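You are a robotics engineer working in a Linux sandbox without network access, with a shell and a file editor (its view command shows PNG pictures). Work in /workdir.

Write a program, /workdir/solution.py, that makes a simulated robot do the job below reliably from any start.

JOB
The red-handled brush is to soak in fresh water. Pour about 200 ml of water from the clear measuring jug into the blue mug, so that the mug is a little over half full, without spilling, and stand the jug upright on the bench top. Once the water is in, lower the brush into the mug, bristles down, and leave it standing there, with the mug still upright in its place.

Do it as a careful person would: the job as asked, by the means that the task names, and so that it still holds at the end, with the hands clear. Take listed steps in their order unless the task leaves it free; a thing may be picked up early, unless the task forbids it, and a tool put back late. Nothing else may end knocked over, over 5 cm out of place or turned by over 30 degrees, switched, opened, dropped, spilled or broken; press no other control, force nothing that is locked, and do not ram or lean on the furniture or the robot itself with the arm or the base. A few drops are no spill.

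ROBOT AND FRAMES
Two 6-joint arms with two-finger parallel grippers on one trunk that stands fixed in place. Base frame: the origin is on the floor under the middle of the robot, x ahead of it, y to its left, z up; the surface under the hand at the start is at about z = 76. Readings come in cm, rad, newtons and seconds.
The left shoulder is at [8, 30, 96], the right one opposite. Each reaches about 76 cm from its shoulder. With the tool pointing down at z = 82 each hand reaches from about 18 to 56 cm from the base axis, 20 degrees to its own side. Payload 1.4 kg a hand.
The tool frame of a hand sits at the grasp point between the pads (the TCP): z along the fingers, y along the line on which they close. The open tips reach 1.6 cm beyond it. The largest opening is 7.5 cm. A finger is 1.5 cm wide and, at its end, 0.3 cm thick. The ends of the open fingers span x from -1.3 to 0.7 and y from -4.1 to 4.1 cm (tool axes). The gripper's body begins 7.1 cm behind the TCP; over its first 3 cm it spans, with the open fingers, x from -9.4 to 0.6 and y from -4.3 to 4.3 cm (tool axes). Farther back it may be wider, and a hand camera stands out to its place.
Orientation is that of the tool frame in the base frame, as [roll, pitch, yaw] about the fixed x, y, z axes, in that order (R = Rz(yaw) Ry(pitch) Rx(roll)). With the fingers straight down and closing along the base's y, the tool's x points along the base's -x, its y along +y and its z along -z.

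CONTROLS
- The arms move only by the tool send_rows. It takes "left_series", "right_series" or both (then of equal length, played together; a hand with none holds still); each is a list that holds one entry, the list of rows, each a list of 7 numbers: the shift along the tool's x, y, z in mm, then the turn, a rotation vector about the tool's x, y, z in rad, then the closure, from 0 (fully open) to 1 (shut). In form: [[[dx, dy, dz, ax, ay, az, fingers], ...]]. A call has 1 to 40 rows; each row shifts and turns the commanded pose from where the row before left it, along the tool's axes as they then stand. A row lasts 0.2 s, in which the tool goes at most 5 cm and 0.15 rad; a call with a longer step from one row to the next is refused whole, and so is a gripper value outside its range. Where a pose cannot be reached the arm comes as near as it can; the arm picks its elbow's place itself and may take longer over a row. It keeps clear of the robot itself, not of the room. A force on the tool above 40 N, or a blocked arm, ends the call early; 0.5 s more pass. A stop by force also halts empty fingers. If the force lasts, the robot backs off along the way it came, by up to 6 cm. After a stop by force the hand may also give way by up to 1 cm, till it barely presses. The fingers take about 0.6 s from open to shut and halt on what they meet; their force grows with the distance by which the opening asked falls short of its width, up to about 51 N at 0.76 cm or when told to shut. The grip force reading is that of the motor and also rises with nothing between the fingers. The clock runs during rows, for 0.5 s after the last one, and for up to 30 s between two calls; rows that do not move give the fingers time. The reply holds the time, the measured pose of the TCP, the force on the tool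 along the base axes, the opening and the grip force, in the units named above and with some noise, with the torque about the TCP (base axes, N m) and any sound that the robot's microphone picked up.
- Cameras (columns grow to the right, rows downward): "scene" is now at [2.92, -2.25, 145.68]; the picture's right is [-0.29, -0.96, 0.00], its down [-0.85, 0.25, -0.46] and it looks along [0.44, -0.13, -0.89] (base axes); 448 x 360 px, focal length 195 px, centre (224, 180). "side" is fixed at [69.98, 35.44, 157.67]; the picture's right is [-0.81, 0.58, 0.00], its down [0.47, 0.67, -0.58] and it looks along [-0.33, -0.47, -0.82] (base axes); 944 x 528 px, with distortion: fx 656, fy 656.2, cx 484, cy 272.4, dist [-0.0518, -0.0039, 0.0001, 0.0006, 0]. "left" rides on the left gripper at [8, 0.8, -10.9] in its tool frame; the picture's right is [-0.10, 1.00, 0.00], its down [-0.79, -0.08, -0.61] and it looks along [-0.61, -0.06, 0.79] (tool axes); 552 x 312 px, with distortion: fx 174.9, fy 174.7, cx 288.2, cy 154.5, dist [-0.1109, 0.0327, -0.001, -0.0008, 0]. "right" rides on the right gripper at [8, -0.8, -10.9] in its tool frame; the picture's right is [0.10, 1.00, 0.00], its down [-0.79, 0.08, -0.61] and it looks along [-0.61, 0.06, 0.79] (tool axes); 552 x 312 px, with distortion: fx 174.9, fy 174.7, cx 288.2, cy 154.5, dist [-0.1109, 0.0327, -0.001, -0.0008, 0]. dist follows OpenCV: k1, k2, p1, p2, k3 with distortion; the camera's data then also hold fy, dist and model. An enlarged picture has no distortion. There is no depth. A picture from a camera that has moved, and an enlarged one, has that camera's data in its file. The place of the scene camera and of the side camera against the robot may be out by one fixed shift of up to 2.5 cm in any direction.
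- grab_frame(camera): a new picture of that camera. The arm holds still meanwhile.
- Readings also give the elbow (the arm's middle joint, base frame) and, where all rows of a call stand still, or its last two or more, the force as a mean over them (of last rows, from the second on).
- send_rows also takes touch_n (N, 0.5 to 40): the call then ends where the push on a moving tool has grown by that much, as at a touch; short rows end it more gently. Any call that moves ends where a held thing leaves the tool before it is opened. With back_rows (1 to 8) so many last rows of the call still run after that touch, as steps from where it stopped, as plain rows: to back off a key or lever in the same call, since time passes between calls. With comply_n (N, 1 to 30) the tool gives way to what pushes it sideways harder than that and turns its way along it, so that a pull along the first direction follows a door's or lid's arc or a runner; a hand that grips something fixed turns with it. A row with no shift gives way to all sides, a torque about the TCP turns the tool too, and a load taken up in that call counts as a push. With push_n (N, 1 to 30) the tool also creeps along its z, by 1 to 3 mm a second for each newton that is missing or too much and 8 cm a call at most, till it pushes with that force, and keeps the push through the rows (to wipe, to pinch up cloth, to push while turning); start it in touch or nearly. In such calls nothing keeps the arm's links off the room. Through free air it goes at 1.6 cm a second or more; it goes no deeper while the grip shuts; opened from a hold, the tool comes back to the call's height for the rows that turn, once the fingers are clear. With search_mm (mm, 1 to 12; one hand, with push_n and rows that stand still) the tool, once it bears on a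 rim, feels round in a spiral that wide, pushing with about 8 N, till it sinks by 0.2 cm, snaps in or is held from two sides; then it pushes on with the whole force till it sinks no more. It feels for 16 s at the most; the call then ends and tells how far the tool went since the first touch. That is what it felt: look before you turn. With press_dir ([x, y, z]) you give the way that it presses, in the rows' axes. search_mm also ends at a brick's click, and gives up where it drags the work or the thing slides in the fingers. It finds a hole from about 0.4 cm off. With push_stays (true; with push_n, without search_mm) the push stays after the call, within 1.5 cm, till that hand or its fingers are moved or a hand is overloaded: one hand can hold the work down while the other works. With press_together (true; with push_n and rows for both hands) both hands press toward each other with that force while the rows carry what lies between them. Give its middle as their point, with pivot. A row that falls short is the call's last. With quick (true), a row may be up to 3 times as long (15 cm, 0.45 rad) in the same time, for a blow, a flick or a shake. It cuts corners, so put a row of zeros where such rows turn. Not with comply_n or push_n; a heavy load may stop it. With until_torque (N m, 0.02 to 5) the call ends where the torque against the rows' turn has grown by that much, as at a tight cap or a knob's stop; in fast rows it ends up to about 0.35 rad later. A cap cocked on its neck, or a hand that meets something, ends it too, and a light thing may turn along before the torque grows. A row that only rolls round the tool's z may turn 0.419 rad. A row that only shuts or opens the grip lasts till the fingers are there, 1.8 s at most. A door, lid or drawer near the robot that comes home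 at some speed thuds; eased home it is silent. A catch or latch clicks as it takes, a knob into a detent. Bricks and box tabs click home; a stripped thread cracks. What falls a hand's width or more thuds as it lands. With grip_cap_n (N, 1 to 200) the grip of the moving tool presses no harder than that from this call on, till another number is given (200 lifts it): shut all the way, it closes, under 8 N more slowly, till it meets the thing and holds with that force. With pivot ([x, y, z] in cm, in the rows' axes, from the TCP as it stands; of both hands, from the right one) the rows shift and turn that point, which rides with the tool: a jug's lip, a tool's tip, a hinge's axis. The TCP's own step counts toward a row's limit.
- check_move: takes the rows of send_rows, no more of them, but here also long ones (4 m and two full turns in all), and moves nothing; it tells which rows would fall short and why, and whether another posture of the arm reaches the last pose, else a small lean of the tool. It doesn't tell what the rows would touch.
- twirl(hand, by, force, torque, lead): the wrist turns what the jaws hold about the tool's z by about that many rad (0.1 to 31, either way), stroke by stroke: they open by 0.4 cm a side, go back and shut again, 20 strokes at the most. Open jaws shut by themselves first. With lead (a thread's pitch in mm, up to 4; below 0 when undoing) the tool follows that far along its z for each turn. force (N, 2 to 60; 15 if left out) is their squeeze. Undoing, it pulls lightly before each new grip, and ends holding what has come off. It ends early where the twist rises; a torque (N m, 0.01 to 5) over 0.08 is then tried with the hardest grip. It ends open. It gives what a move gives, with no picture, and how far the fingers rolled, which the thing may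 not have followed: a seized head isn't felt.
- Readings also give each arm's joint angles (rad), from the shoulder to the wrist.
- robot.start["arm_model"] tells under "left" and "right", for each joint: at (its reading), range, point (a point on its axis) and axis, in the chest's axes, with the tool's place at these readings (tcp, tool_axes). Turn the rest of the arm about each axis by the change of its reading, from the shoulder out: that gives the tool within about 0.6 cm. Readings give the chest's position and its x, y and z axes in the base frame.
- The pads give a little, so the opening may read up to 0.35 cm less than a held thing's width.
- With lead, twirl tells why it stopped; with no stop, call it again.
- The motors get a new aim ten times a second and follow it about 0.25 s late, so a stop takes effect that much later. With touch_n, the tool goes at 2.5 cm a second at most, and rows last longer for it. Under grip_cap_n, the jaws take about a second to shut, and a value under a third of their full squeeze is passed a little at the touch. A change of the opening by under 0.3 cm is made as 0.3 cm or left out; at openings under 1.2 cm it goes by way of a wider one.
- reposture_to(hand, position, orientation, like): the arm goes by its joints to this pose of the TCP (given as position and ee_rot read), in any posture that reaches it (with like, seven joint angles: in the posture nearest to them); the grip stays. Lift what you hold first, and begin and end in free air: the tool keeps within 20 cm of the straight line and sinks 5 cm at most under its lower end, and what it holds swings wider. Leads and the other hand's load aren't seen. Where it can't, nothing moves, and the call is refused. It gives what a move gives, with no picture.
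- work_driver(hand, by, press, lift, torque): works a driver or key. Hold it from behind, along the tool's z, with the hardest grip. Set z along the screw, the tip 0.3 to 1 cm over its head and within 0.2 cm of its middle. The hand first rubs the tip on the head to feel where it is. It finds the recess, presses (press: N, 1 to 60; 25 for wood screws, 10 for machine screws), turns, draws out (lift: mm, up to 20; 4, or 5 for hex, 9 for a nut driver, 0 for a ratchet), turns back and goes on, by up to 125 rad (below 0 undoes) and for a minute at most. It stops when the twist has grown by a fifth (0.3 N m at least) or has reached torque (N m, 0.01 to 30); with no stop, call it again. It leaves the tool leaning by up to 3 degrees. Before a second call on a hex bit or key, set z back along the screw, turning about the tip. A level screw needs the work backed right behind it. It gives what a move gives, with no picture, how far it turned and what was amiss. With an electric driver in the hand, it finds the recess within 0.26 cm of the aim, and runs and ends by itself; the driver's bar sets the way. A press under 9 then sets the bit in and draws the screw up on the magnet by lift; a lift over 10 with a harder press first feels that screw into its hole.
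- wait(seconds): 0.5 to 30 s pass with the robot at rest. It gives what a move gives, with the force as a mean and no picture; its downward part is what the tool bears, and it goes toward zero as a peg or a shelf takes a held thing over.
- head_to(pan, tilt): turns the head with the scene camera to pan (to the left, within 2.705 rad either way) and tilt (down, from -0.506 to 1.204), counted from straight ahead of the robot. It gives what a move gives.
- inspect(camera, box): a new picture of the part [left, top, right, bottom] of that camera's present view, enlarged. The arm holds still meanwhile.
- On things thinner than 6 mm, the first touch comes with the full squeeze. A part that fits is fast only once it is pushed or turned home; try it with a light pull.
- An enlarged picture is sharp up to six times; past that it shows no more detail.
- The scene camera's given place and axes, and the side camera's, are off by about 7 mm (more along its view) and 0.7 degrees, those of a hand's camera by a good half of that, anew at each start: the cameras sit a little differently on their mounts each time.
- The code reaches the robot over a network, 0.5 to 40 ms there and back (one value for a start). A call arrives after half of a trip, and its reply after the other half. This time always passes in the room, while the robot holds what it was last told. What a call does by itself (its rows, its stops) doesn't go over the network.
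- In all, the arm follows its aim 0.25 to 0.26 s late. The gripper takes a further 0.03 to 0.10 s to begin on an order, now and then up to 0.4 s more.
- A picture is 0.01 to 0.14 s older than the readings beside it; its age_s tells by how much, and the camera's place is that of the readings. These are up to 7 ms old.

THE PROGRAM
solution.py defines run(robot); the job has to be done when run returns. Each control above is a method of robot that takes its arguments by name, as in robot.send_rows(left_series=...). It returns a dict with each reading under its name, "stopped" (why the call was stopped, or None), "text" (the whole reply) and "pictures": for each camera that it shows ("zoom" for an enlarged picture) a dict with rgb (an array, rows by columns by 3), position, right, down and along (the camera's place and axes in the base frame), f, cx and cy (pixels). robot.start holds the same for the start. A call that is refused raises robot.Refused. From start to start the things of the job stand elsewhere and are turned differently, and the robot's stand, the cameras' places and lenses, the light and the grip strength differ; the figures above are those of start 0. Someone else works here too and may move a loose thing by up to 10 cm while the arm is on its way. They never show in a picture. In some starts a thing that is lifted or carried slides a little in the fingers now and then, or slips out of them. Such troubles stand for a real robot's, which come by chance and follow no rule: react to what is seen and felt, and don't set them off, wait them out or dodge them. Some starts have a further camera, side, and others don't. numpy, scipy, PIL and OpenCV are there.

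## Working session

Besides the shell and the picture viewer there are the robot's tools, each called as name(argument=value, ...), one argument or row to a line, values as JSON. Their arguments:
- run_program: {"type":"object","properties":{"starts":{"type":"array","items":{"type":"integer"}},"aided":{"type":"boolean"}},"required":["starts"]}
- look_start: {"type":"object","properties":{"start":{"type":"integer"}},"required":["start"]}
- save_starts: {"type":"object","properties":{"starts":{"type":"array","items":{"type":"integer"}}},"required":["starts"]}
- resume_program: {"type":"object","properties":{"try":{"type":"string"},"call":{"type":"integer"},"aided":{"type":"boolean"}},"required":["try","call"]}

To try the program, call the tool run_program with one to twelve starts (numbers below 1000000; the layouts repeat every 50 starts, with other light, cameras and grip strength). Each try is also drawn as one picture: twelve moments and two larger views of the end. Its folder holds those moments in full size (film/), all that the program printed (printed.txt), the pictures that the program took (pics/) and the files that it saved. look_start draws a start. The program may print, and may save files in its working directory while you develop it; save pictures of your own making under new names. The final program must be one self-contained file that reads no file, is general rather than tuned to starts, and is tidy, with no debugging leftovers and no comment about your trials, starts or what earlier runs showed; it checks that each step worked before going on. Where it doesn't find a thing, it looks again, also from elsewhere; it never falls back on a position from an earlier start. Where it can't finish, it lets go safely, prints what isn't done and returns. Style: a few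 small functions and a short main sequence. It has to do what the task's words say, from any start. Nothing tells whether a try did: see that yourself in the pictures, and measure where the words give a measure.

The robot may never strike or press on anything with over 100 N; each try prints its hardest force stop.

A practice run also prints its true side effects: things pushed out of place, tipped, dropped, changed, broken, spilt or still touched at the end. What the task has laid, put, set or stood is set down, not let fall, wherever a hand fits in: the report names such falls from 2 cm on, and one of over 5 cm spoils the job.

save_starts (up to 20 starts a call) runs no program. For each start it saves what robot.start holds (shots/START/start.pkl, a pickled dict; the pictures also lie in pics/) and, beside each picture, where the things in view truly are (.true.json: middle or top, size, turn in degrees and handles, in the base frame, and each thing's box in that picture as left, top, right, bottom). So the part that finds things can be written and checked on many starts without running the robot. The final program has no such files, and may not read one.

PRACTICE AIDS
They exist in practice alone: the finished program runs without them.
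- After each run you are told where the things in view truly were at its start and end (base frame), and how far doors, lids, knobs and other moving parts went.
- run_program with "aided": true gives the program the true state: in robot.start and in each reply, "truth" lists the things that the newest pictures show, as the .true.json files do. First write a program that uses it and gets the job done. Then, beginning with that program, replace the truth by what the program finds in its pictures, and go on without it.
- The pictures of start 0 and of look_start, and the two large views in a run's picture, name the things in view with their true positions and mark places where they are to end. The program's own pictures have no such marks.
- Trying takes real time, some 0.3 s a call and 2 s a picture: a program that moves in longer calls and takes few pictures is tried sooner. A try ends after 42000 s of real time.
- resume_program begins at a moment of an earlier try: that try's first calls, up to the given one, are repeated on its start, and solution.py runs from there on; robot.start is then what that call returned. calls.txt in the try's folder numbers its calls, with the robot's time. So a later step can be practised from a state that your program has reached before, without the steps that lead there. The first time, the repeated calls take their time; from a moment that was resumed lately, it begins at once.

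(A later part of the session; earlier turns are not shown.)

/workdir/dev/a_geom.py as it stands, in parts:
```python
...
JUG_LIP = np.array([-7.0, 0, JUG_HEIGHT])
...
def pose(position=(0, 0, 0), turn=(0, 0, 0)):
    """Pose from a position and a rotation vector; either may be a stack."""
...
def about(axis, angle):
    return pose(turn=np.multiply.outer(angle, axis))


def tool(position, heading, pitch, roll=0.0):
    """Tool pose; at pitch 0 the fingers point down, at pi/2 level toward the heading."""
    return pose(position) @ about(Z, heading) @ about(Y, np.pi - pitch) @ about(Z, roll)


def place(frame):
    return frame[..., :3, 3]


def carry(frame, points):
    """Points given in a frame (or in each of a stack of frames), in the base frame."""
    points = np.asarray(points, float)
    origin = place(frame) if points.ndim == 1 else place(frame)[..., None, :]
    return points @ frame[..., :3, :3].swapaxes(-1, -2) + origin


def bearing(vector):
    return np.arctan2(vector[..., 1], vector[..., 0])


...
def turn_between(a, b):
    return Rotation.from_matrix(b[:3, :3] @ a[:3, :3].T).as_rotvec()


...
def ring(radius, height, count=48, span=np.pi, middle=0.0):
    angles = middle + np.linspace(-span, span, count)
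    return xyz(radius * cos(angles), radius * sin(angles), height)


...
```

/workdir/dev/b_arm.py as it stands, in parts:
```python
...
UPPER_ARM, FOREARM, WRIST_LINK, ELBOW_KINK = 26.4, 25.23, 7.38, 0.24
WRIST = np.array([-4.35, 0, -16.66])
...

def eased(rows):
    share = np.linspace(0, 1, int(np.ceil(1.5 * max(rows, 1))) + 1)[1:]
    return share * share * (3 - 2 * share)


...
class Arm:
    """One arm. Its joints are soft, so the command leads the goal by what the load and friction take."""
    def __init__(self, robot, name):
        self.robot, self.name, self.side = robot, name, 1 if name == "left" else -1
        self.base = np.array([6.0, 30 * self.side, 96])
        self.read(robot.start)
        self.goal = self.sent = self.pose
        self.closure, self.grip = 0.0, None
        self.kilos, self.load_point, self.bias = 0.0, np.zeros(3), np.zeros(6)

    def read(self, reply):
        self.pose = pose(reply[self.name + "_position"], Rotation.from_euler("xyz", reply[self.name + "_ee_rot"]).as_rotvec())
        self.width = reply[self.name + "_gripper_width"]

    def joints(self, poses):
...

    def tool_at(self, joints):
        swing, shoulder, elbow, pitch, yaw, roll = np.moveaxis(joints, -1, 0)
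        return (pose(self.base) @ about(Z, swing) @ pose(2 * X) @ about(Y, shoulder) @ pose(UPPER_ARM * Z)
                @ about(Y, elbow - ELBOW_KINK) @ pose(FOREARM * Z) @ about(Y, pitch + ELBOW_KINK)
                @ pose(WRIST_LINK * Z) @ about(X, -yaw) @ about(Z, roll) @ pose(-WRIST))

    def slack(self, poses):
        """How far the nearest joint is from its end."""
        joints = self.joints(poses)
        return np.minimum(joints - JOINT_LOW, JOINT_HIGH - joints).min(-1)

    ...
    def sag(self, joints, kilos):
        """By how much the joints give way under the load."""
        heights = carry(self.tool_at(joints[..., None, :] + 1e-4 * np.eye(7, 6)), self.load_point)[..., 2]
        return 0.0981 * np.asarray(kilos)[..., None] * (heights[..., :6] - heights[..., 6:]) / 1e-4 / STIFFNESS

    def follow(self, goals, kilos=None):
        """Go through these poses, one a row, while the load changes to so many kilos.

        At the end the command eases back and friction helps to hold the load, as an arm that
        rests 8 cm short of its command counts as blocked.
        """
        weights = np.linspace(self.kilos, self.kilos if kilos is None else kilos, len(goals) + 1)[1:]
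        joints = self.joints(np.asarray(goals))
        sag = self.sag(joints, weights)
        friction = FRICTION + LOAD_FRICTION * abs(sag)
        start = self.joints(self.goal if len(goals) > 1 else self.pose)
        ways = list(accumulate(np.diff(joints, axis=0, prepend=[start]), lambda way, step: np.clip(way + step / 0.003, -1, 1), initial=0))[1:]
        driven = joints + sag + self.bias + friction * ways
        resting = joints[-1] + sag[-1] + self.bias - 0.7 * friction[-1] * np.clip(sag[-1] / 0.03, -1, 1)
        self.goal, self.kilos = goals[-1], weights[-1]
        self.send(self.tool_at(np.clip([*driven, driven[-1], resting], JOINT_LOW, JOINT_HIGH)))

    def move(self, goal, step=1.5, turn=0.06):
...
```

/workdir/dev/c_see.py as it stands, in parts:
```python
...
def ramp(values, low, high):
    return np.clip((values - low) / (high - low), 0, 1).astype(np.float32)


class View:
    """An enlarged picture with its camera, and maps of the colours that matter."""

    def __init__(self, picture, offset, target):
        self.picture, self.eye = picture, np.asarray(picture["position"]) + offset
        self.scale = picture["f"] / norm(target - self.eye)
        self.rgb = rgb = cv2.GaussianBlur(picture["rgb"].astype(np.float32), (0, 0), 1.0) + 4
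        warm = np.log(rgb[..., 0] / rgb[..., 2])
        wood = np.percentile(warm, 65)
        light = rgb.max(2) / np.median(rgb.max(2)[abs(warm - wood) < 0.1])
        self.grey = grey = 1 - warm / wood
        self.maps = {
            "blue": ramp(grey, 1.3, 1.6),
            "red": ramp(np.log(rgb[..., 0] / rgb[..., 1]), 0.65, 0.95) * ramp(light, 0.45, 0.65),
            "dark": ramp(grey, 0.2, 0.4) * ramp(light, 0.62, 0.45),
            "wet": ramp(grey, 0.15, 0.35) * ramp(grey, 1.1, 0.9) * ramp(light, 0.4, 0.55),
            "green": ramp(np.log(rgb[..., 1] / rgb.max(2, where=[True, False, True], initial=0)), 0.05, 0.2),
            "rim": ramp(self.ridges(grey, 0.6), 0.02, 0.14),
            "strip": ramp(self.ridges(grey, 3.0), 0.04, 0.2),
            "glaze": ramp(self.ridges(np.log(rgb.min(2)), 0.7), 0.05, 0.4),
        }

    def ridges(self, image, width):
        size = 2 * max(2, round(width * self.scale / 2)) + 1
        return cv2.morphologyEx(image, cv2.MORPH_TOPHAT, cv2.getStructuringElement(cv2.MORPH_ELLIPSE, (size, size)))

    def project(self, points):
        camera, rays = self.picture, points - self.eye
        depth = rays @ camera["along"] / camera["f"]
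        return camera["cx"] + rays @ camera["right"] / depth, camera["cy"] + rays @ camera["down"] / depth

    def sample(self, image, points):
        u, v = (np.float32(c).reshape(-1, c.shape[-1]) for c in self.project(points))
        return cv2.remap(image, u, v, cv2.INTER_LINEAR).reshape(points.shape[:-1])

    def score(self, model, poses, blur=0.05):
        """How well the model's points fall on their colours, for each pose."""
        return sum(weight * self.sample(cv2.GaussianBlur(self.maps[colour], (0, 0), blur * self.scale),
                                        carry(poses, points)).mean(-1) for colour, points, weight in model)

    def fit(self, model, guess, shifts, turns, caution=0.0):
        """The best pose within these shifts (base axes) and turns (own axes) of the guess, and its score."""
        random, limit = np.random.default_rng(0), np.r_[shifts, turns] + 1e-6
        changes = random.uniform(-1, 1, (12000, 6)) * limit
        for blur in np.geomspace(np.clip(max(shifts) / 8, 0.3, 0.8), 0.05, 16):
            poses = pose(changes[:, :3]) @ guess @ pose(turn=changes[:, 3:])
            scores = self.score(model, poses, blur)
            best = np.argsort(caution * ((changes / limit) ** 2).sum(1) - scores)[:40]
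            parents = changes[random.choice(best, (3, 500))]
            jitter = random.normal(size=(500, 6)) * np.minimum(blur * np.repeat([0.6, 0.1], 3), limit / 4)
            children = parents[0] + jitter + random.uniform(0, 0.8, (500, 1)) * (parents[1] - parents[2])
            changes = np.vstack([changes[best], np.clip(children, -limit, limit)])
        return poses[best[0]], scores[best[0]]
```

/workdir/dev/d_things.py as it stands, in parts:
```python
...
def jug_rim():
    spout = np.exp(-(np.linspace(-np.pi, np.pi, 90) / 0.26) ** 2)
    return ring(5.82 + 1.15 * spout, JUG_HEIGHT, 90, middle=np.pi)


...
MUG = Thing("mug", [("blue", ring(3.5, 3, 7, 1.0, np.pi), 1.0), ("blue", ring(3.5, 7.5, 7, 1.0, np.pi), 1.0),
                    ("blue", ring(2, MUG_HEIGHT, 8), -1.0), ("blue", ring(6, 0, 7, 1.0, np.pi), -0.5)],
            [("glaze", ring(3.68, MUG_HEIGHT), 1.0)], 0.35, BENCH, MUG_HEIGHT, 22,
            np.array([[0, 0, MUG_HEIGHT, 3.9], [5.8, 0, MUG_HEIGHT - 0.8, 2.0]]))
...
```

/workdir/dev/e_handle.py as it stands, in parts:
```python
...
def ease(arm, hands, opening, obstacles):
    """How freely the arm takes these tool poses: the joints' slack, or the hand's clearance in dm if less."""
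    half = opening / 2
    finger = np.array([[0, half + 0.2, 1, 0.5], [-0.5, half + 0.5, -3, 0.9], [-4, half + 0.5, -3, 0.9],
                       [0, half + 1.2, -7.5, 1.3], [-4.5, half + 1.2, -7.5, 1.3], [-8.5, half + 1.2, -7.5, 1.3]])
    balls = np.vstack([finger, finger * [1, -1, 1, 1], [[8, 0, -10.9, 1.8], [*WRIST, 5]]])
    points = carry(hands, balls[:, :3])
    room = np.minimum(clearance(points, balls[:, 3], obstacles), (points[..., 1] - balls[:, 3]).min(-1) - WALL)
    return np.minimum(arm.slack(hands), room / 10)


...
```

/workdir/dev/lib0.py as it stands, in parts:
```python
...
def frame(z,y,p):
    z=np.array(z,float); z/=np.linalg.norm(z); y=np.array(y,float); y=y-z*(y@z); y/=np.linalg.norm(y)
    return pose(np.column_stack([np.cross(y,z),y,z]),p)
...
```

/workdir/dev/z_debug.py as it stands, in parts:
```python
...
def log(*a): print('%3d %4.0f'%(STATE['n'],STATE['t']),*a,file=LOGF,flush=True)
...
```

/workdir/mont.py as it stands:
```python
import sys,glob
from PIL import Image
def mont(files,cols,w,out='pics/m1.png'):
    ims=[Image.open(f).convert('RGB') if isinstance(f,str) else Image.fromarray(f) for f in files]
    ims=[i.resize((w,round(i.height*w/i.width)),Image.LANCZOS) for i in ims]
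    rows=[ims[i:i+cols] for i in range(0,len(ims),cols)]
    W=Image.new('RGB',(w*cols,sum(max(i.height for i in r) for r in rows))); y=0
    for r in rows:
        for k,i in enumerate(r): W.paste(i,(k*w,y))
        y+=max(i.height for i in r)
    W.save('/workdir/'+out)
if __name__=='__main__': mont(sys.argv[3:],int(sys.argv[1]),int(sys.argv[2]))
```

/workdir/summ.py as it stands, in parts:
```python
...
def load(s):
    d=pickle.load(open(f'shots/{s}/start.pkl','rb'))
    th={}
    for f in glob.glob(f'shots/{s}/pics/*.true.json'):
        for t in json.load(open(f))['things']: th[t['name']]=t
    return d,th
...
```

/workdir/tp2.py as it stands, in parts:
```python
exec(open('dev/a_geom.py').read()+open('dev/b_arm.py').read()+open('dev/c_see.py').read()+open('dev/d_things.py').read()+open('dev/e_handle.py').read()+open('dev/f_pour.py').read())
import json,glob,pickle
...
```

View /workdir/pics/m1.png

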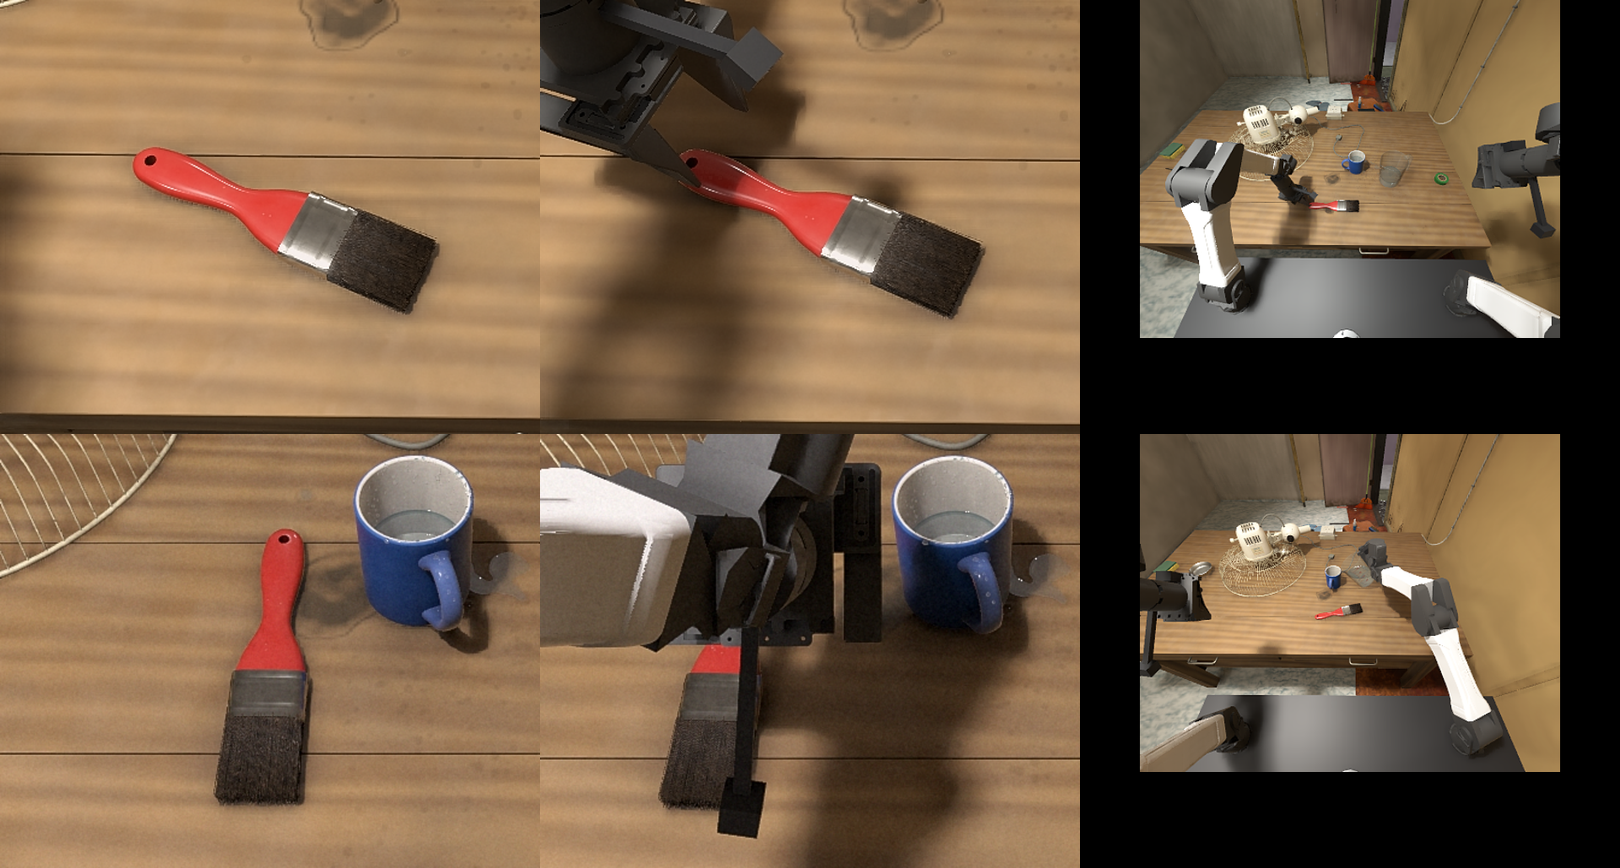

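```bash
cd /workdir && cat > tv7.py <<'E'
exec(''.join(open('dev/'+f).read() for f in 'a_geom.py b_arm.py c_see.py d_things.py'.split()))
import pickle,glob
from mont import mont
np.set_printoptions(precision=1,suppress=True,linewidth=200); deg=np.degrees
if __name__=='__main__':
  ims=[]
  for r,ks in (('024_start49',(0,1,6)),('024_start0',(0,))):
    D=pickle.load(open(f'runs/{r}/data.pkl','rb'))
    for k,d in enumerate(D):
        th=inv(d['T'])@d['pose']; n=d['hold']
        v=View(d['view'],d['offset'],d['target'])
        if k in(0,1,2,6,10): print(r,d['tag'],'true hold shift',place(th)-place(n),'rot',deg(turn_between(n,th)),'score',v.fit([('rim',jug_rim()[12:-12],1)],d['T'],[1,1,1],[.02,.02,.02])[1].round(2))
        if k in ks:
            a=d['view']['rgb'].copy(); 
            g=np.clip((v.grey+.1)*400,0,255).astype(np.uint8); m=(v.maps['rim']*255).astype(np.uint8)
            m=np.dstack([m]*3)
            for u,w in zip(*v.project(carry(d['T'],jug_rim()[::3]))): cv2.circle(m,(int(u),int(w)),1,(255,0,0),-1)
            ims+=[x[20:300,170:] for x in(a,np.dstack([g]*3),m)]
  mont(ims,6,290)
E
python tv7.py
```

```text
024_start49 align true hold shift [ 0.2 -0.5  0.7] rot [-9.1  6.4 -6.3] score 0.18
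024_start49 align true hold shift [ 0.2 -0.6  0.6] rot [-1.6  7.3 -5.4] score 0.25
024_start49 pour 42.0 true hold shift [ 0.3 -0.7  0.6] rot [ 1.3  7.1 -5.4] score 0.32
024_start49 pour 52.0 true hold shift [ 0.3 -0.8  0.5] rot [ 4.8  7.3 -5. ] score 0.3
024_start49 pour 60.0 true hold shift [ 0.2 -0.8  0.4] rot [ 2.6  6.7 -5.7] score 0.43
024_start0 align true hold shift [ 0.3 -0.1 -0. ] rot [-0.8  1.3 -2. ] score 0.52
024_start0 align true hold shift [ 0.5 -0.  -0.1] rot [-1.5  1.8 -2.1] score 0.54
024_start0 pour 41.8 true hold shift [ 0.3 -0.   0. ] rot [-2.1  1.6 -2.1] score 0.45
024_start0 pour 51.8 true hold shift [ 0.4 -0.1 -0. ] rot [ 1.9  1.6 -1.2] score 0.32
024_start0 pour 59.8 true hold shift [ 0.4 -0.1 -0. ] rot [ 0.4  1.7 -1.6] score 0.27
```

View /workdir/pics/m1.png

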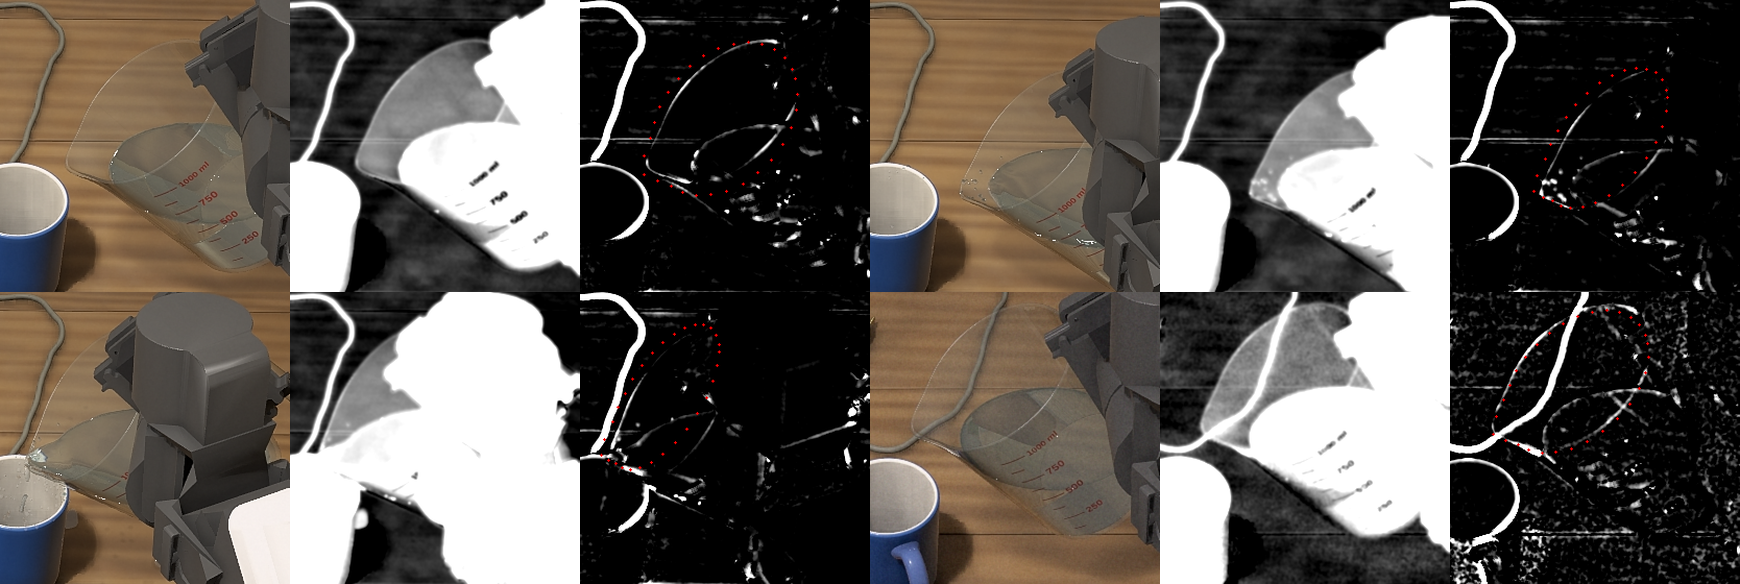

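```bash
cd /workdir && cat > tv8.py <<'E'
from tv7 import *
def profile(v,M,span=.9):
    hs=np.arange(1,9.4,.05); away=bearing(place(M)-v.eye)
    P=np.array([ring(3.45,h,21,span,away) for h in hs])+place(M)
    ray=v.eye-P; top=P+ray*((85.5-P[...,2])/ray[...,2])[...,None]
    seen=norm((top-place(M))[...,:2],axis=-1)<3.3
    return hs,np.where(seen,v.sample(v.grey,P),np.nan),np.where(seen,v.sample(np.log(v.rgb[...,1]),P),np.nan)
if __name__=='__main__':
  import warnings; warnings.simplefilter('ignore')
  ims=[]
  for r in ('024_start49','024_start0'):
    V=[v for v in pickle.load(open(f'runs/{r}/views.pkl','rb')) if v[2][1]==22]
    v=View(V[0][3],V[0][1],V[0][2][0]); M,_=v.fit(MUG.fine,pose(V[0][2][0]*[1,1,0]+76*Z),[3,3,0],[0,0,0])
    for k in (0,-6,-4,-2,-1):
        x=V[k]; v=View(x[3],x[1],x[2][0]); hs,g,l=profile(v,M)
        print(r,k,(np.nanmedian(g,1)[20::6]*100).round(0).astype(int)[2:]); 
        u,w=v.project(carry(M,[[0,0,9.5]])); u,w=int(u[0]),int(w[0])
        ims+=[x[3]['rgb'][w-70:w+70,u-80:u+80]]
    for k in (0,-6,-4,-2,-1):
        x=V[k]; v=View(x[3],x[1],x[2][0]); u,w=v.project(carry(M,[[0,0,9.5]])); u,w=int(u[0]),int(w[0])
        ims+=[np.dstack([np.clip((v.grey-.6)*400,0,255).astype(np.uint8)]*3)[w-70:w+70,u-80:u+80]]
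  print(hs[20::6][2:]); mont(ims,5,300)
E
python tv8.py
```

```text
024_start49 0 [80 79 79 79 79 78 78 78 77 77 77 77 77 76 76 75 75 75 75 75 75 75 75]
024_start49 -6 [79 79 79 78 78 78 77 77 77 76 76 76 76 75 75 75 75 74 75 73 71 70 71]
024_start49 -4 [88 91 95 90 79 78 77 76 77 76 76 76 75 75 75 75 74 75 74 73 69 69 71]
024_start49 -2 [85 85 86 89 90 89 89 89 89 91 94 88 77 75 75 75 75 74 75 74 73 72 68]
024_start49 -1 [91 91 90 90 90 89 88 88 88 90 94 94 79 77 77 76 76 76 75 76 75 75 75]
024_start0 0 [86 85 85 84 84 84 83 82 82 81 82 81 81 81 80 79 80 80 80 80 80 80 79]
024_start0 -6 [85 84 85 84 83 83 83 82 81 81 81 81 80 80 80 80 80 80 80 80 78 75 76]
024_start0 -4 [85 85 84 83 84 83 83 82 81 81 80 80 80 80 79 79 80 78 76 73 78 80 79]
024_start0 -2 [ 97  95  96  96  97 101  97  85  82  81  80  80  80  80  80  80  80  80  79  77  73  72  75]
024_start0 -1 [ 94  94  93  94  95  98 103  88  82  82  82  82  81  81  80  80  80  80  80  80  80  80  80]
[2.6 2.9 3.2 3.5 3.8 4.1 4.4 4.7 5.  5.3 5.6 5.9 6.2 6.5 6.8 7.1 7.4 7.7 8.  8.3 8.6 8.9 9.2]
```

View /workdir/pics/m1.png

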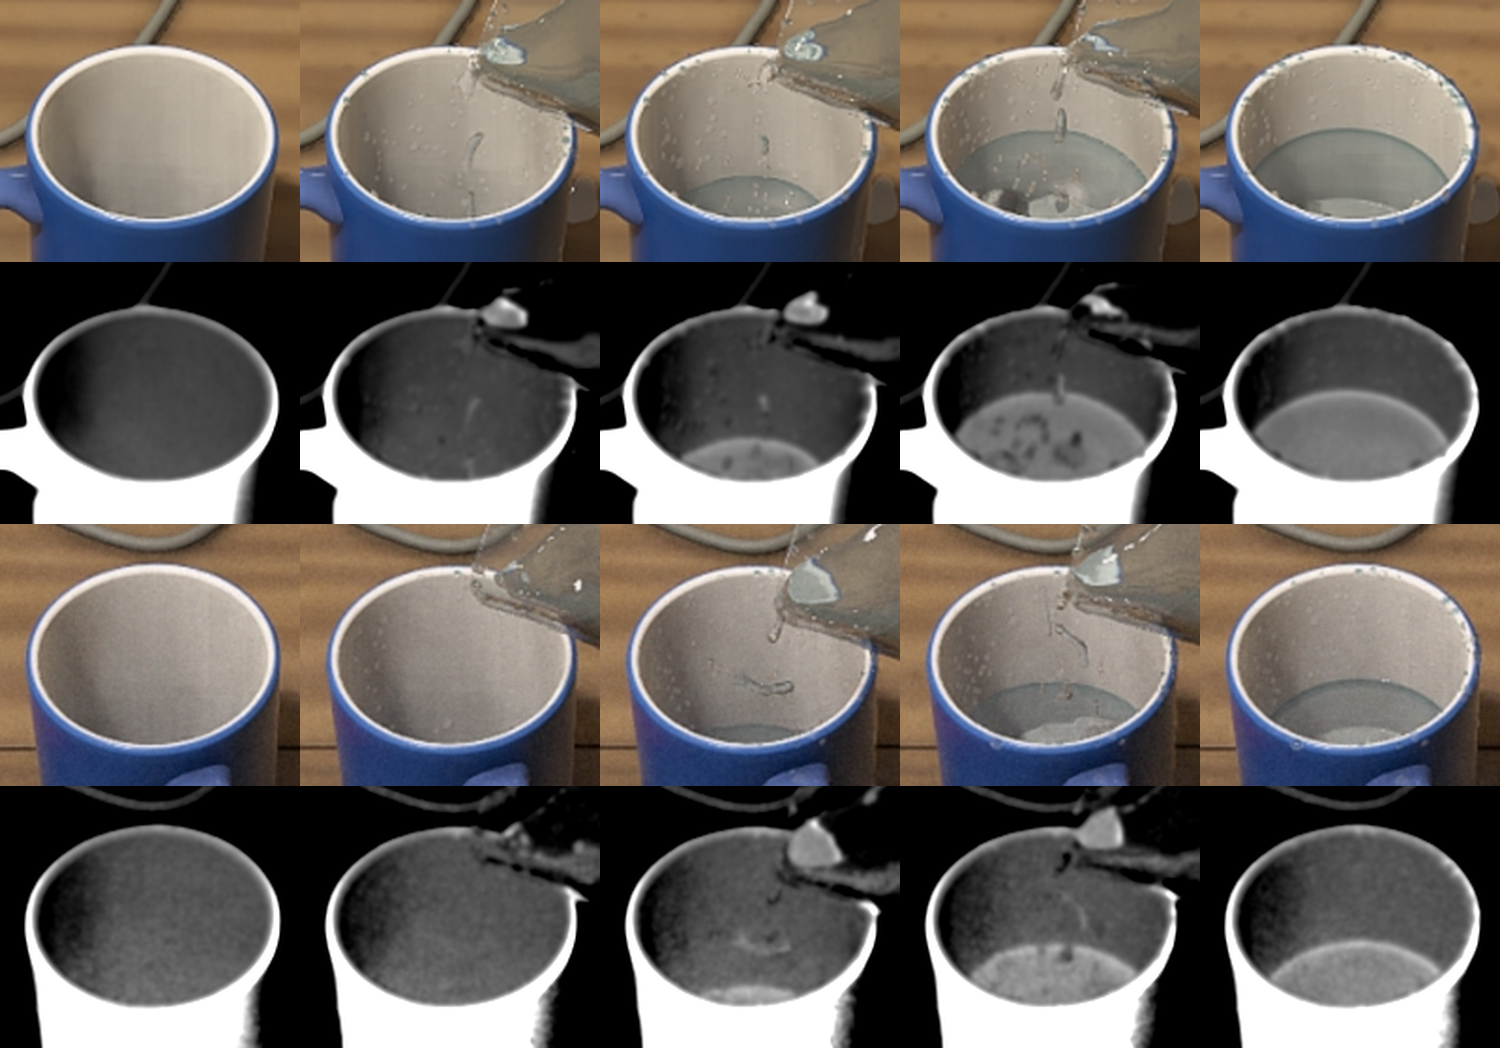

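```bash
cd /workdir && python - <<'E'
s=open('dev/b_arm.py').read()
old=s[s.index("    def tool_at("):s.index("    def slack(")]
new='''    def links(self, joints):
        """Frames of the shoulder, the elbow, the forearm's end, the wrist and the tool."""
        swing, shoulder, elbow, pitch, yaw, roll = np.moveaxis(joints, -1, 0)
        return list(accumulate([
            pose(self.base) @ about(Z, swing) @ pose(2 * X), about(Y, shoulder) @ pose(UPPER_ARM * Z),
            about(Y, elbow - ELBOW_KINK) @ pose(FOREARM * Z), about(Y, pitch + ELBOW_KINK) @ pose(WRIST_LINK * Z),
            about(X, -yaw) @ about(Z, roll) @ pose(-WRIST)], np.matmul))

    def tool_at(self, joints):
        return self.links(joints)[-1]

    def balls(self):
        """Balls (x, y, z, radius) that about fill the arm as it stands."""
        corners = [place(link) for link in self.links(self.joints(self.pose))[:-1]]
        limbs = np.vstack([np.linspace(a, b, 7) for a, b in zip(corners, corners[1:])])
        hand = hand_balls(self.width)
        return np.vstack([np.c_[limbs, np.full(len(limbs), 4.6)], np.c_[carry(self.pose, hand[:, :3]), hand[:, 3]]])

'''
s=s.replace(old,new)
s=s.replace('''def eased(''','''def hand_balls(opening):
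    """Balls (x, y, z, radius) that about fill the hand, in the tool's frame."""
    half = opening / 2
    side = np.array([[0, half + 0.2, 1, 0.5], [-0.5, half + 0.5, -3, 0.9], [-4, half + 0.5, -3, 0.9],
                     [0, half + 1.2, -7.5, 1.3], [-4.5, half + 1.2, -7.5, 1.3], [-8.5, half + 1.2, -7.5, 1.3],
                     [-2, 2, -9, 2.8], [-6.7, 2, -9, 2.8]])
    return np.vstack([side, side * [1, -1, 1, 1], [[8, 0, -10.9, 1.8], [-4.4, 0, -13, 4], [*WRIST, 5]]])


def eased(''')
s=s.replace("""        resting = joints[-1] + sag[-1] + self.bias - 0.7 * friction[-1] * np.clip(sag[-1] / 0.03, -1, 1)
""","""        resting = joints[-1] + sag[-1] + self.bias
        lead = norm(place(self.tool_at(resting)) - place(goals[-1]))
        resting -= np.clip((lead - 6.0) / 2, 0, 1.1) * friction[-1] * np.clip(sag[-1] / 0.03, -1, 1)
""")
open('dev/b_arm.py','w').write(s)

s=open('dev/e_handle.py').read()
old=s[s.index("    half = opening / 2\n"):s.index("    points = carry(hands")]
s=s.replace(old,"    balls = hand_balls(opening)\n")
open('dev/e_handle.py','w').write(s)

s=open('dev/c_see.py').read()
s=s.replace("def __init__(self, picture, offset, target):","def __init__(self, picture, offset, target, balls=()):")
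s=s.replace('''        self.maps = {
''','''        lines = self.ridges(grey, 0.6)
        self.maps = {
''')
s=s.replace('''"rim": ramp(self.ridges(grey, 0.6), 0.02, 0.14),''','''"rim": ramp(lines, 0.02, 0.14) * ramp(cv2.dilate(lines, self.disc(0.5)), 0.5, 0.3),
            "wall": ramp(grey - lines, 0.03, 0.18),''')
old=s[s.index("    def ridges("):s.index("    def project(")]
s=s.replace("        }\n\n"+old,'''        }
        self.clear = np.ones_like(grey)
        for ball in balls:
            depth = (ball[:3] - self.eye) @ picture["along"]
            if depth > 2 * ball[3]:
                cv2.circle(self.clear, np.int32(self.project(ball[:3])), int(picture["f"] * ball[3] / depth), 0, -1)

    def disc(self, width):
        return cv2.getStructuringElement(cv2.MORPH_ELLIPSE, (2 * max(2, round(width * self.scale / 2)) + 1,) * 2)

    def ridges(self, image, width):
        return cv2.morphologyEx(image, cv2.MORPH_TOPHAT, self.disc(width))

''')
old=s[s.index("    def score("):s.index("        random, limit")]
new='''    def shown(self, model, frame):
        """The model's points that no arm hides, each with its weight, and the share of the model that they are."""
        parts = [(colour, points[self.sample(self.clear, carry(frame, points)) > 0.5], weight / len(points))
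                 for colour, points, weight in model]
        share = sum(len(points) * max(weight, 0) for _, points, weight in parts)
        return [(colour, points, weight / max(share, 0.1)) for colour, points, weight in parts if len(points)], share

    def score(self, parts, poses, blur):
        """How well the points fall on their colours, for each pose."""
        return sum((weight * self.sample(cv2.GaussianBlur(self.maps[colour], (0, 0), blur * self.scale),
                                         carry(poses, points)).sum(-1) for colour, points, weight in parts), np.zeros(len(poses)))

    def fit(self, model, guess, shifts, turns, caution=0.0):
        """The best pose within these shifts (base axes) and turns (own axes) of the guess, and its score."""
        parts, _ = self.shown(model, guess)
'''
s=s.replace(old,new).replace("self.score(model, poses, blur)","self.score(parts, poses, blur)")
open('dev/c_see.py','w').write(s)
E
cat > tv9.py <<'E'
from tv7 import *
class R: start=pickle.load(open('shots/0/start.pkl','rb'))
arm=Arm(R,'right'); arm.width=1.0
rim=jug_rim(); out=rim*[1,1,0]; out=out/norm(out,axis=1)[:,None]*.25+.25*Z
MODELS={'rim':[('rim',rim,1.)],'both':[('rim',rim,.7),('wall',rim-out,.3),('wall',rim+out,-.3)],'both2':[('rim',rim,.5),('wall',rim-out,.5),('wall',rim+out,-.5)]}
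ims=[]
for r in ('024_start49','024_start0'):
    D=pickle.load(open(f'runs/{r}/data.pkl','rb'))
    for k,d in enumerate(D):
        if k not in (0,1,2,4,7,10): continue
        arm.pose=d['pose']; v=View(d['view'],d['offset'],d['target'],arm.balls()); g=pose(place(d['hold'])); o='%s %d'%(r[4:],k)
        for n,m in MODELS.items():
            m=[(c,p-place(g),w) for c,p,w in m]; G=d['pose']@inv(d['hold'])@g
            S,s=v.fit(m,G,[1.5]*3,[.12,.2,.17],caution=.05); S=S@inv(g)
            o+=' | %s %.2f %s %s'%(n,s,carry(d['T'],JUG_LIP)-carry(S,JUG_LIP),deg(turn_between(S,d['T'])@S[:3,:3]).round())
        print(o,'share %.2f'%v.shown(m,G)[1])
        if k in(0,2,10):
            a=d['view']['rgb'].copy(); a[v.clear<.5]=a[v.clear<.5]*[.7,1.2,.7]
            for u,w in zip(*v.project(carry(S,jug_rim()[::3]))): cv2.circle(a,(int(u),int(w)),1,(255,0,0),-1)
            ims.append(a)
mont(ims,3,448)
E
python tv9.py
```

```text
start49 0 | rim 0.36 [-0.2  0.3 -0.5] [11.  1.  1.] | both 0.41 [-0.2  0.2 -0.5] [11.  1.  0.] | both2 0.44 [-0.2  0.3 -0.4] [11.  1.  0.] share 0.82
start49 1 | rim 0.27 [ 0.5  0.5 -0.4] [ 3. -0.  1.] | both 0.36 [ 0.5  0.5 -0.3] [3. 0. 1.] | both2 0.43 [ 0.3  0.5 -0.1] [3. 1. 2.] share 0.73
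start49 2 | rim 0.37 [ 0.4  0.5 -0.2] [-0.  1.  4.] | both 0.37 [ 0.5  0.5 -0.3] [-0.  0.  3.] | both2 0.37 [ 0.6  0.5 -0.3] [-0.  1.  2.] share 0.78
start49 4 | rim 0.29 [0.2 0.4 0.4] [-1.  2.  4.] | both 0.28 [ 0.6  0.4 -0.1] [-1.  1.  3.] | both2 0.29 [ 0.4  0.5 -0.4] [ 0. -1.  2.] share 0.77
start49 7 | rim 0.30 [-0.9  0.9  0.2] [-4.  3.  8.] | both 0.32 [-0.7  0.8  0.1] [-4.  2.  7.] | both2 0.33 [-0.6  0.8 -0. ] [-3.  2.  7.] share 0.69
start49 10 | rim 0.35 [-0.4  0.8 -0.5] [-3. -1.  6.] | both 0.27 [-0.7  0.3 -0.4] [-2.  1.  6.] | both2 0.29 [-0.8  0.3 -0.3] [-3.  1.  6.] share 0.65
start0 0 | rim 0.44 [-0.  -0.  -0.5] [1. 1. 1.] | both 0.43 [-0.7 -0.1  0.4] [-0.  2.  3.] | both2 0.44 [-0.8 -0.1  0.4] [-1.  3.  3.] share 0.82
start0 1 | rim 0.47 [ 0.3  0.1 -0.7] [ 1.  1. -1.] | both 0.45 [ 0.5 -0.  -1. ] [ 1.  0. -1.] | both2 0.43 [-1.  -0.1  0.4] [-0.  3.  4.] share 0.82
start0 2 | rim 0.40 [-1.  -0.   0.2] [1. 2. 3.] | both 0.41 [-0.9 -0.   0.3] [1. 2. 3.] | both2 0.42 [-0.8 -0.   0.1] [1. 2. 3.] share 0.77
start0 4 | rim 0.38 [ 0.2 -0.1 -0.2] [ 0.  1. -1.] | both 0.38 [ 0.1 -0.1 -0.2] [ 0.  1. -0.] | both2 0.36 [-0.5 -0.  -0.6] [ 1. -1.  2.] share 0.72
start0 7 | rim 0.30 [-0.8  0.  -0.7] [ 0. -3.  3.] | both 0.33 [-1.1  0.  -0.5] [ 1. -1.  3.] | both2 0.35 [-1.2  0.  -0.3] [ 1. -0.  4.] share 0.61
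start0 10 | rim 0.35 [ 0.3  0.  -1.4] [-1. -5. -1.] | both 0.31 [-0.7  0.  -0.7] [-2. -3.  3.] | both2 0.30 [-0.8  0.1 -0.7] [-2. -2.  3.] share 0.50
```

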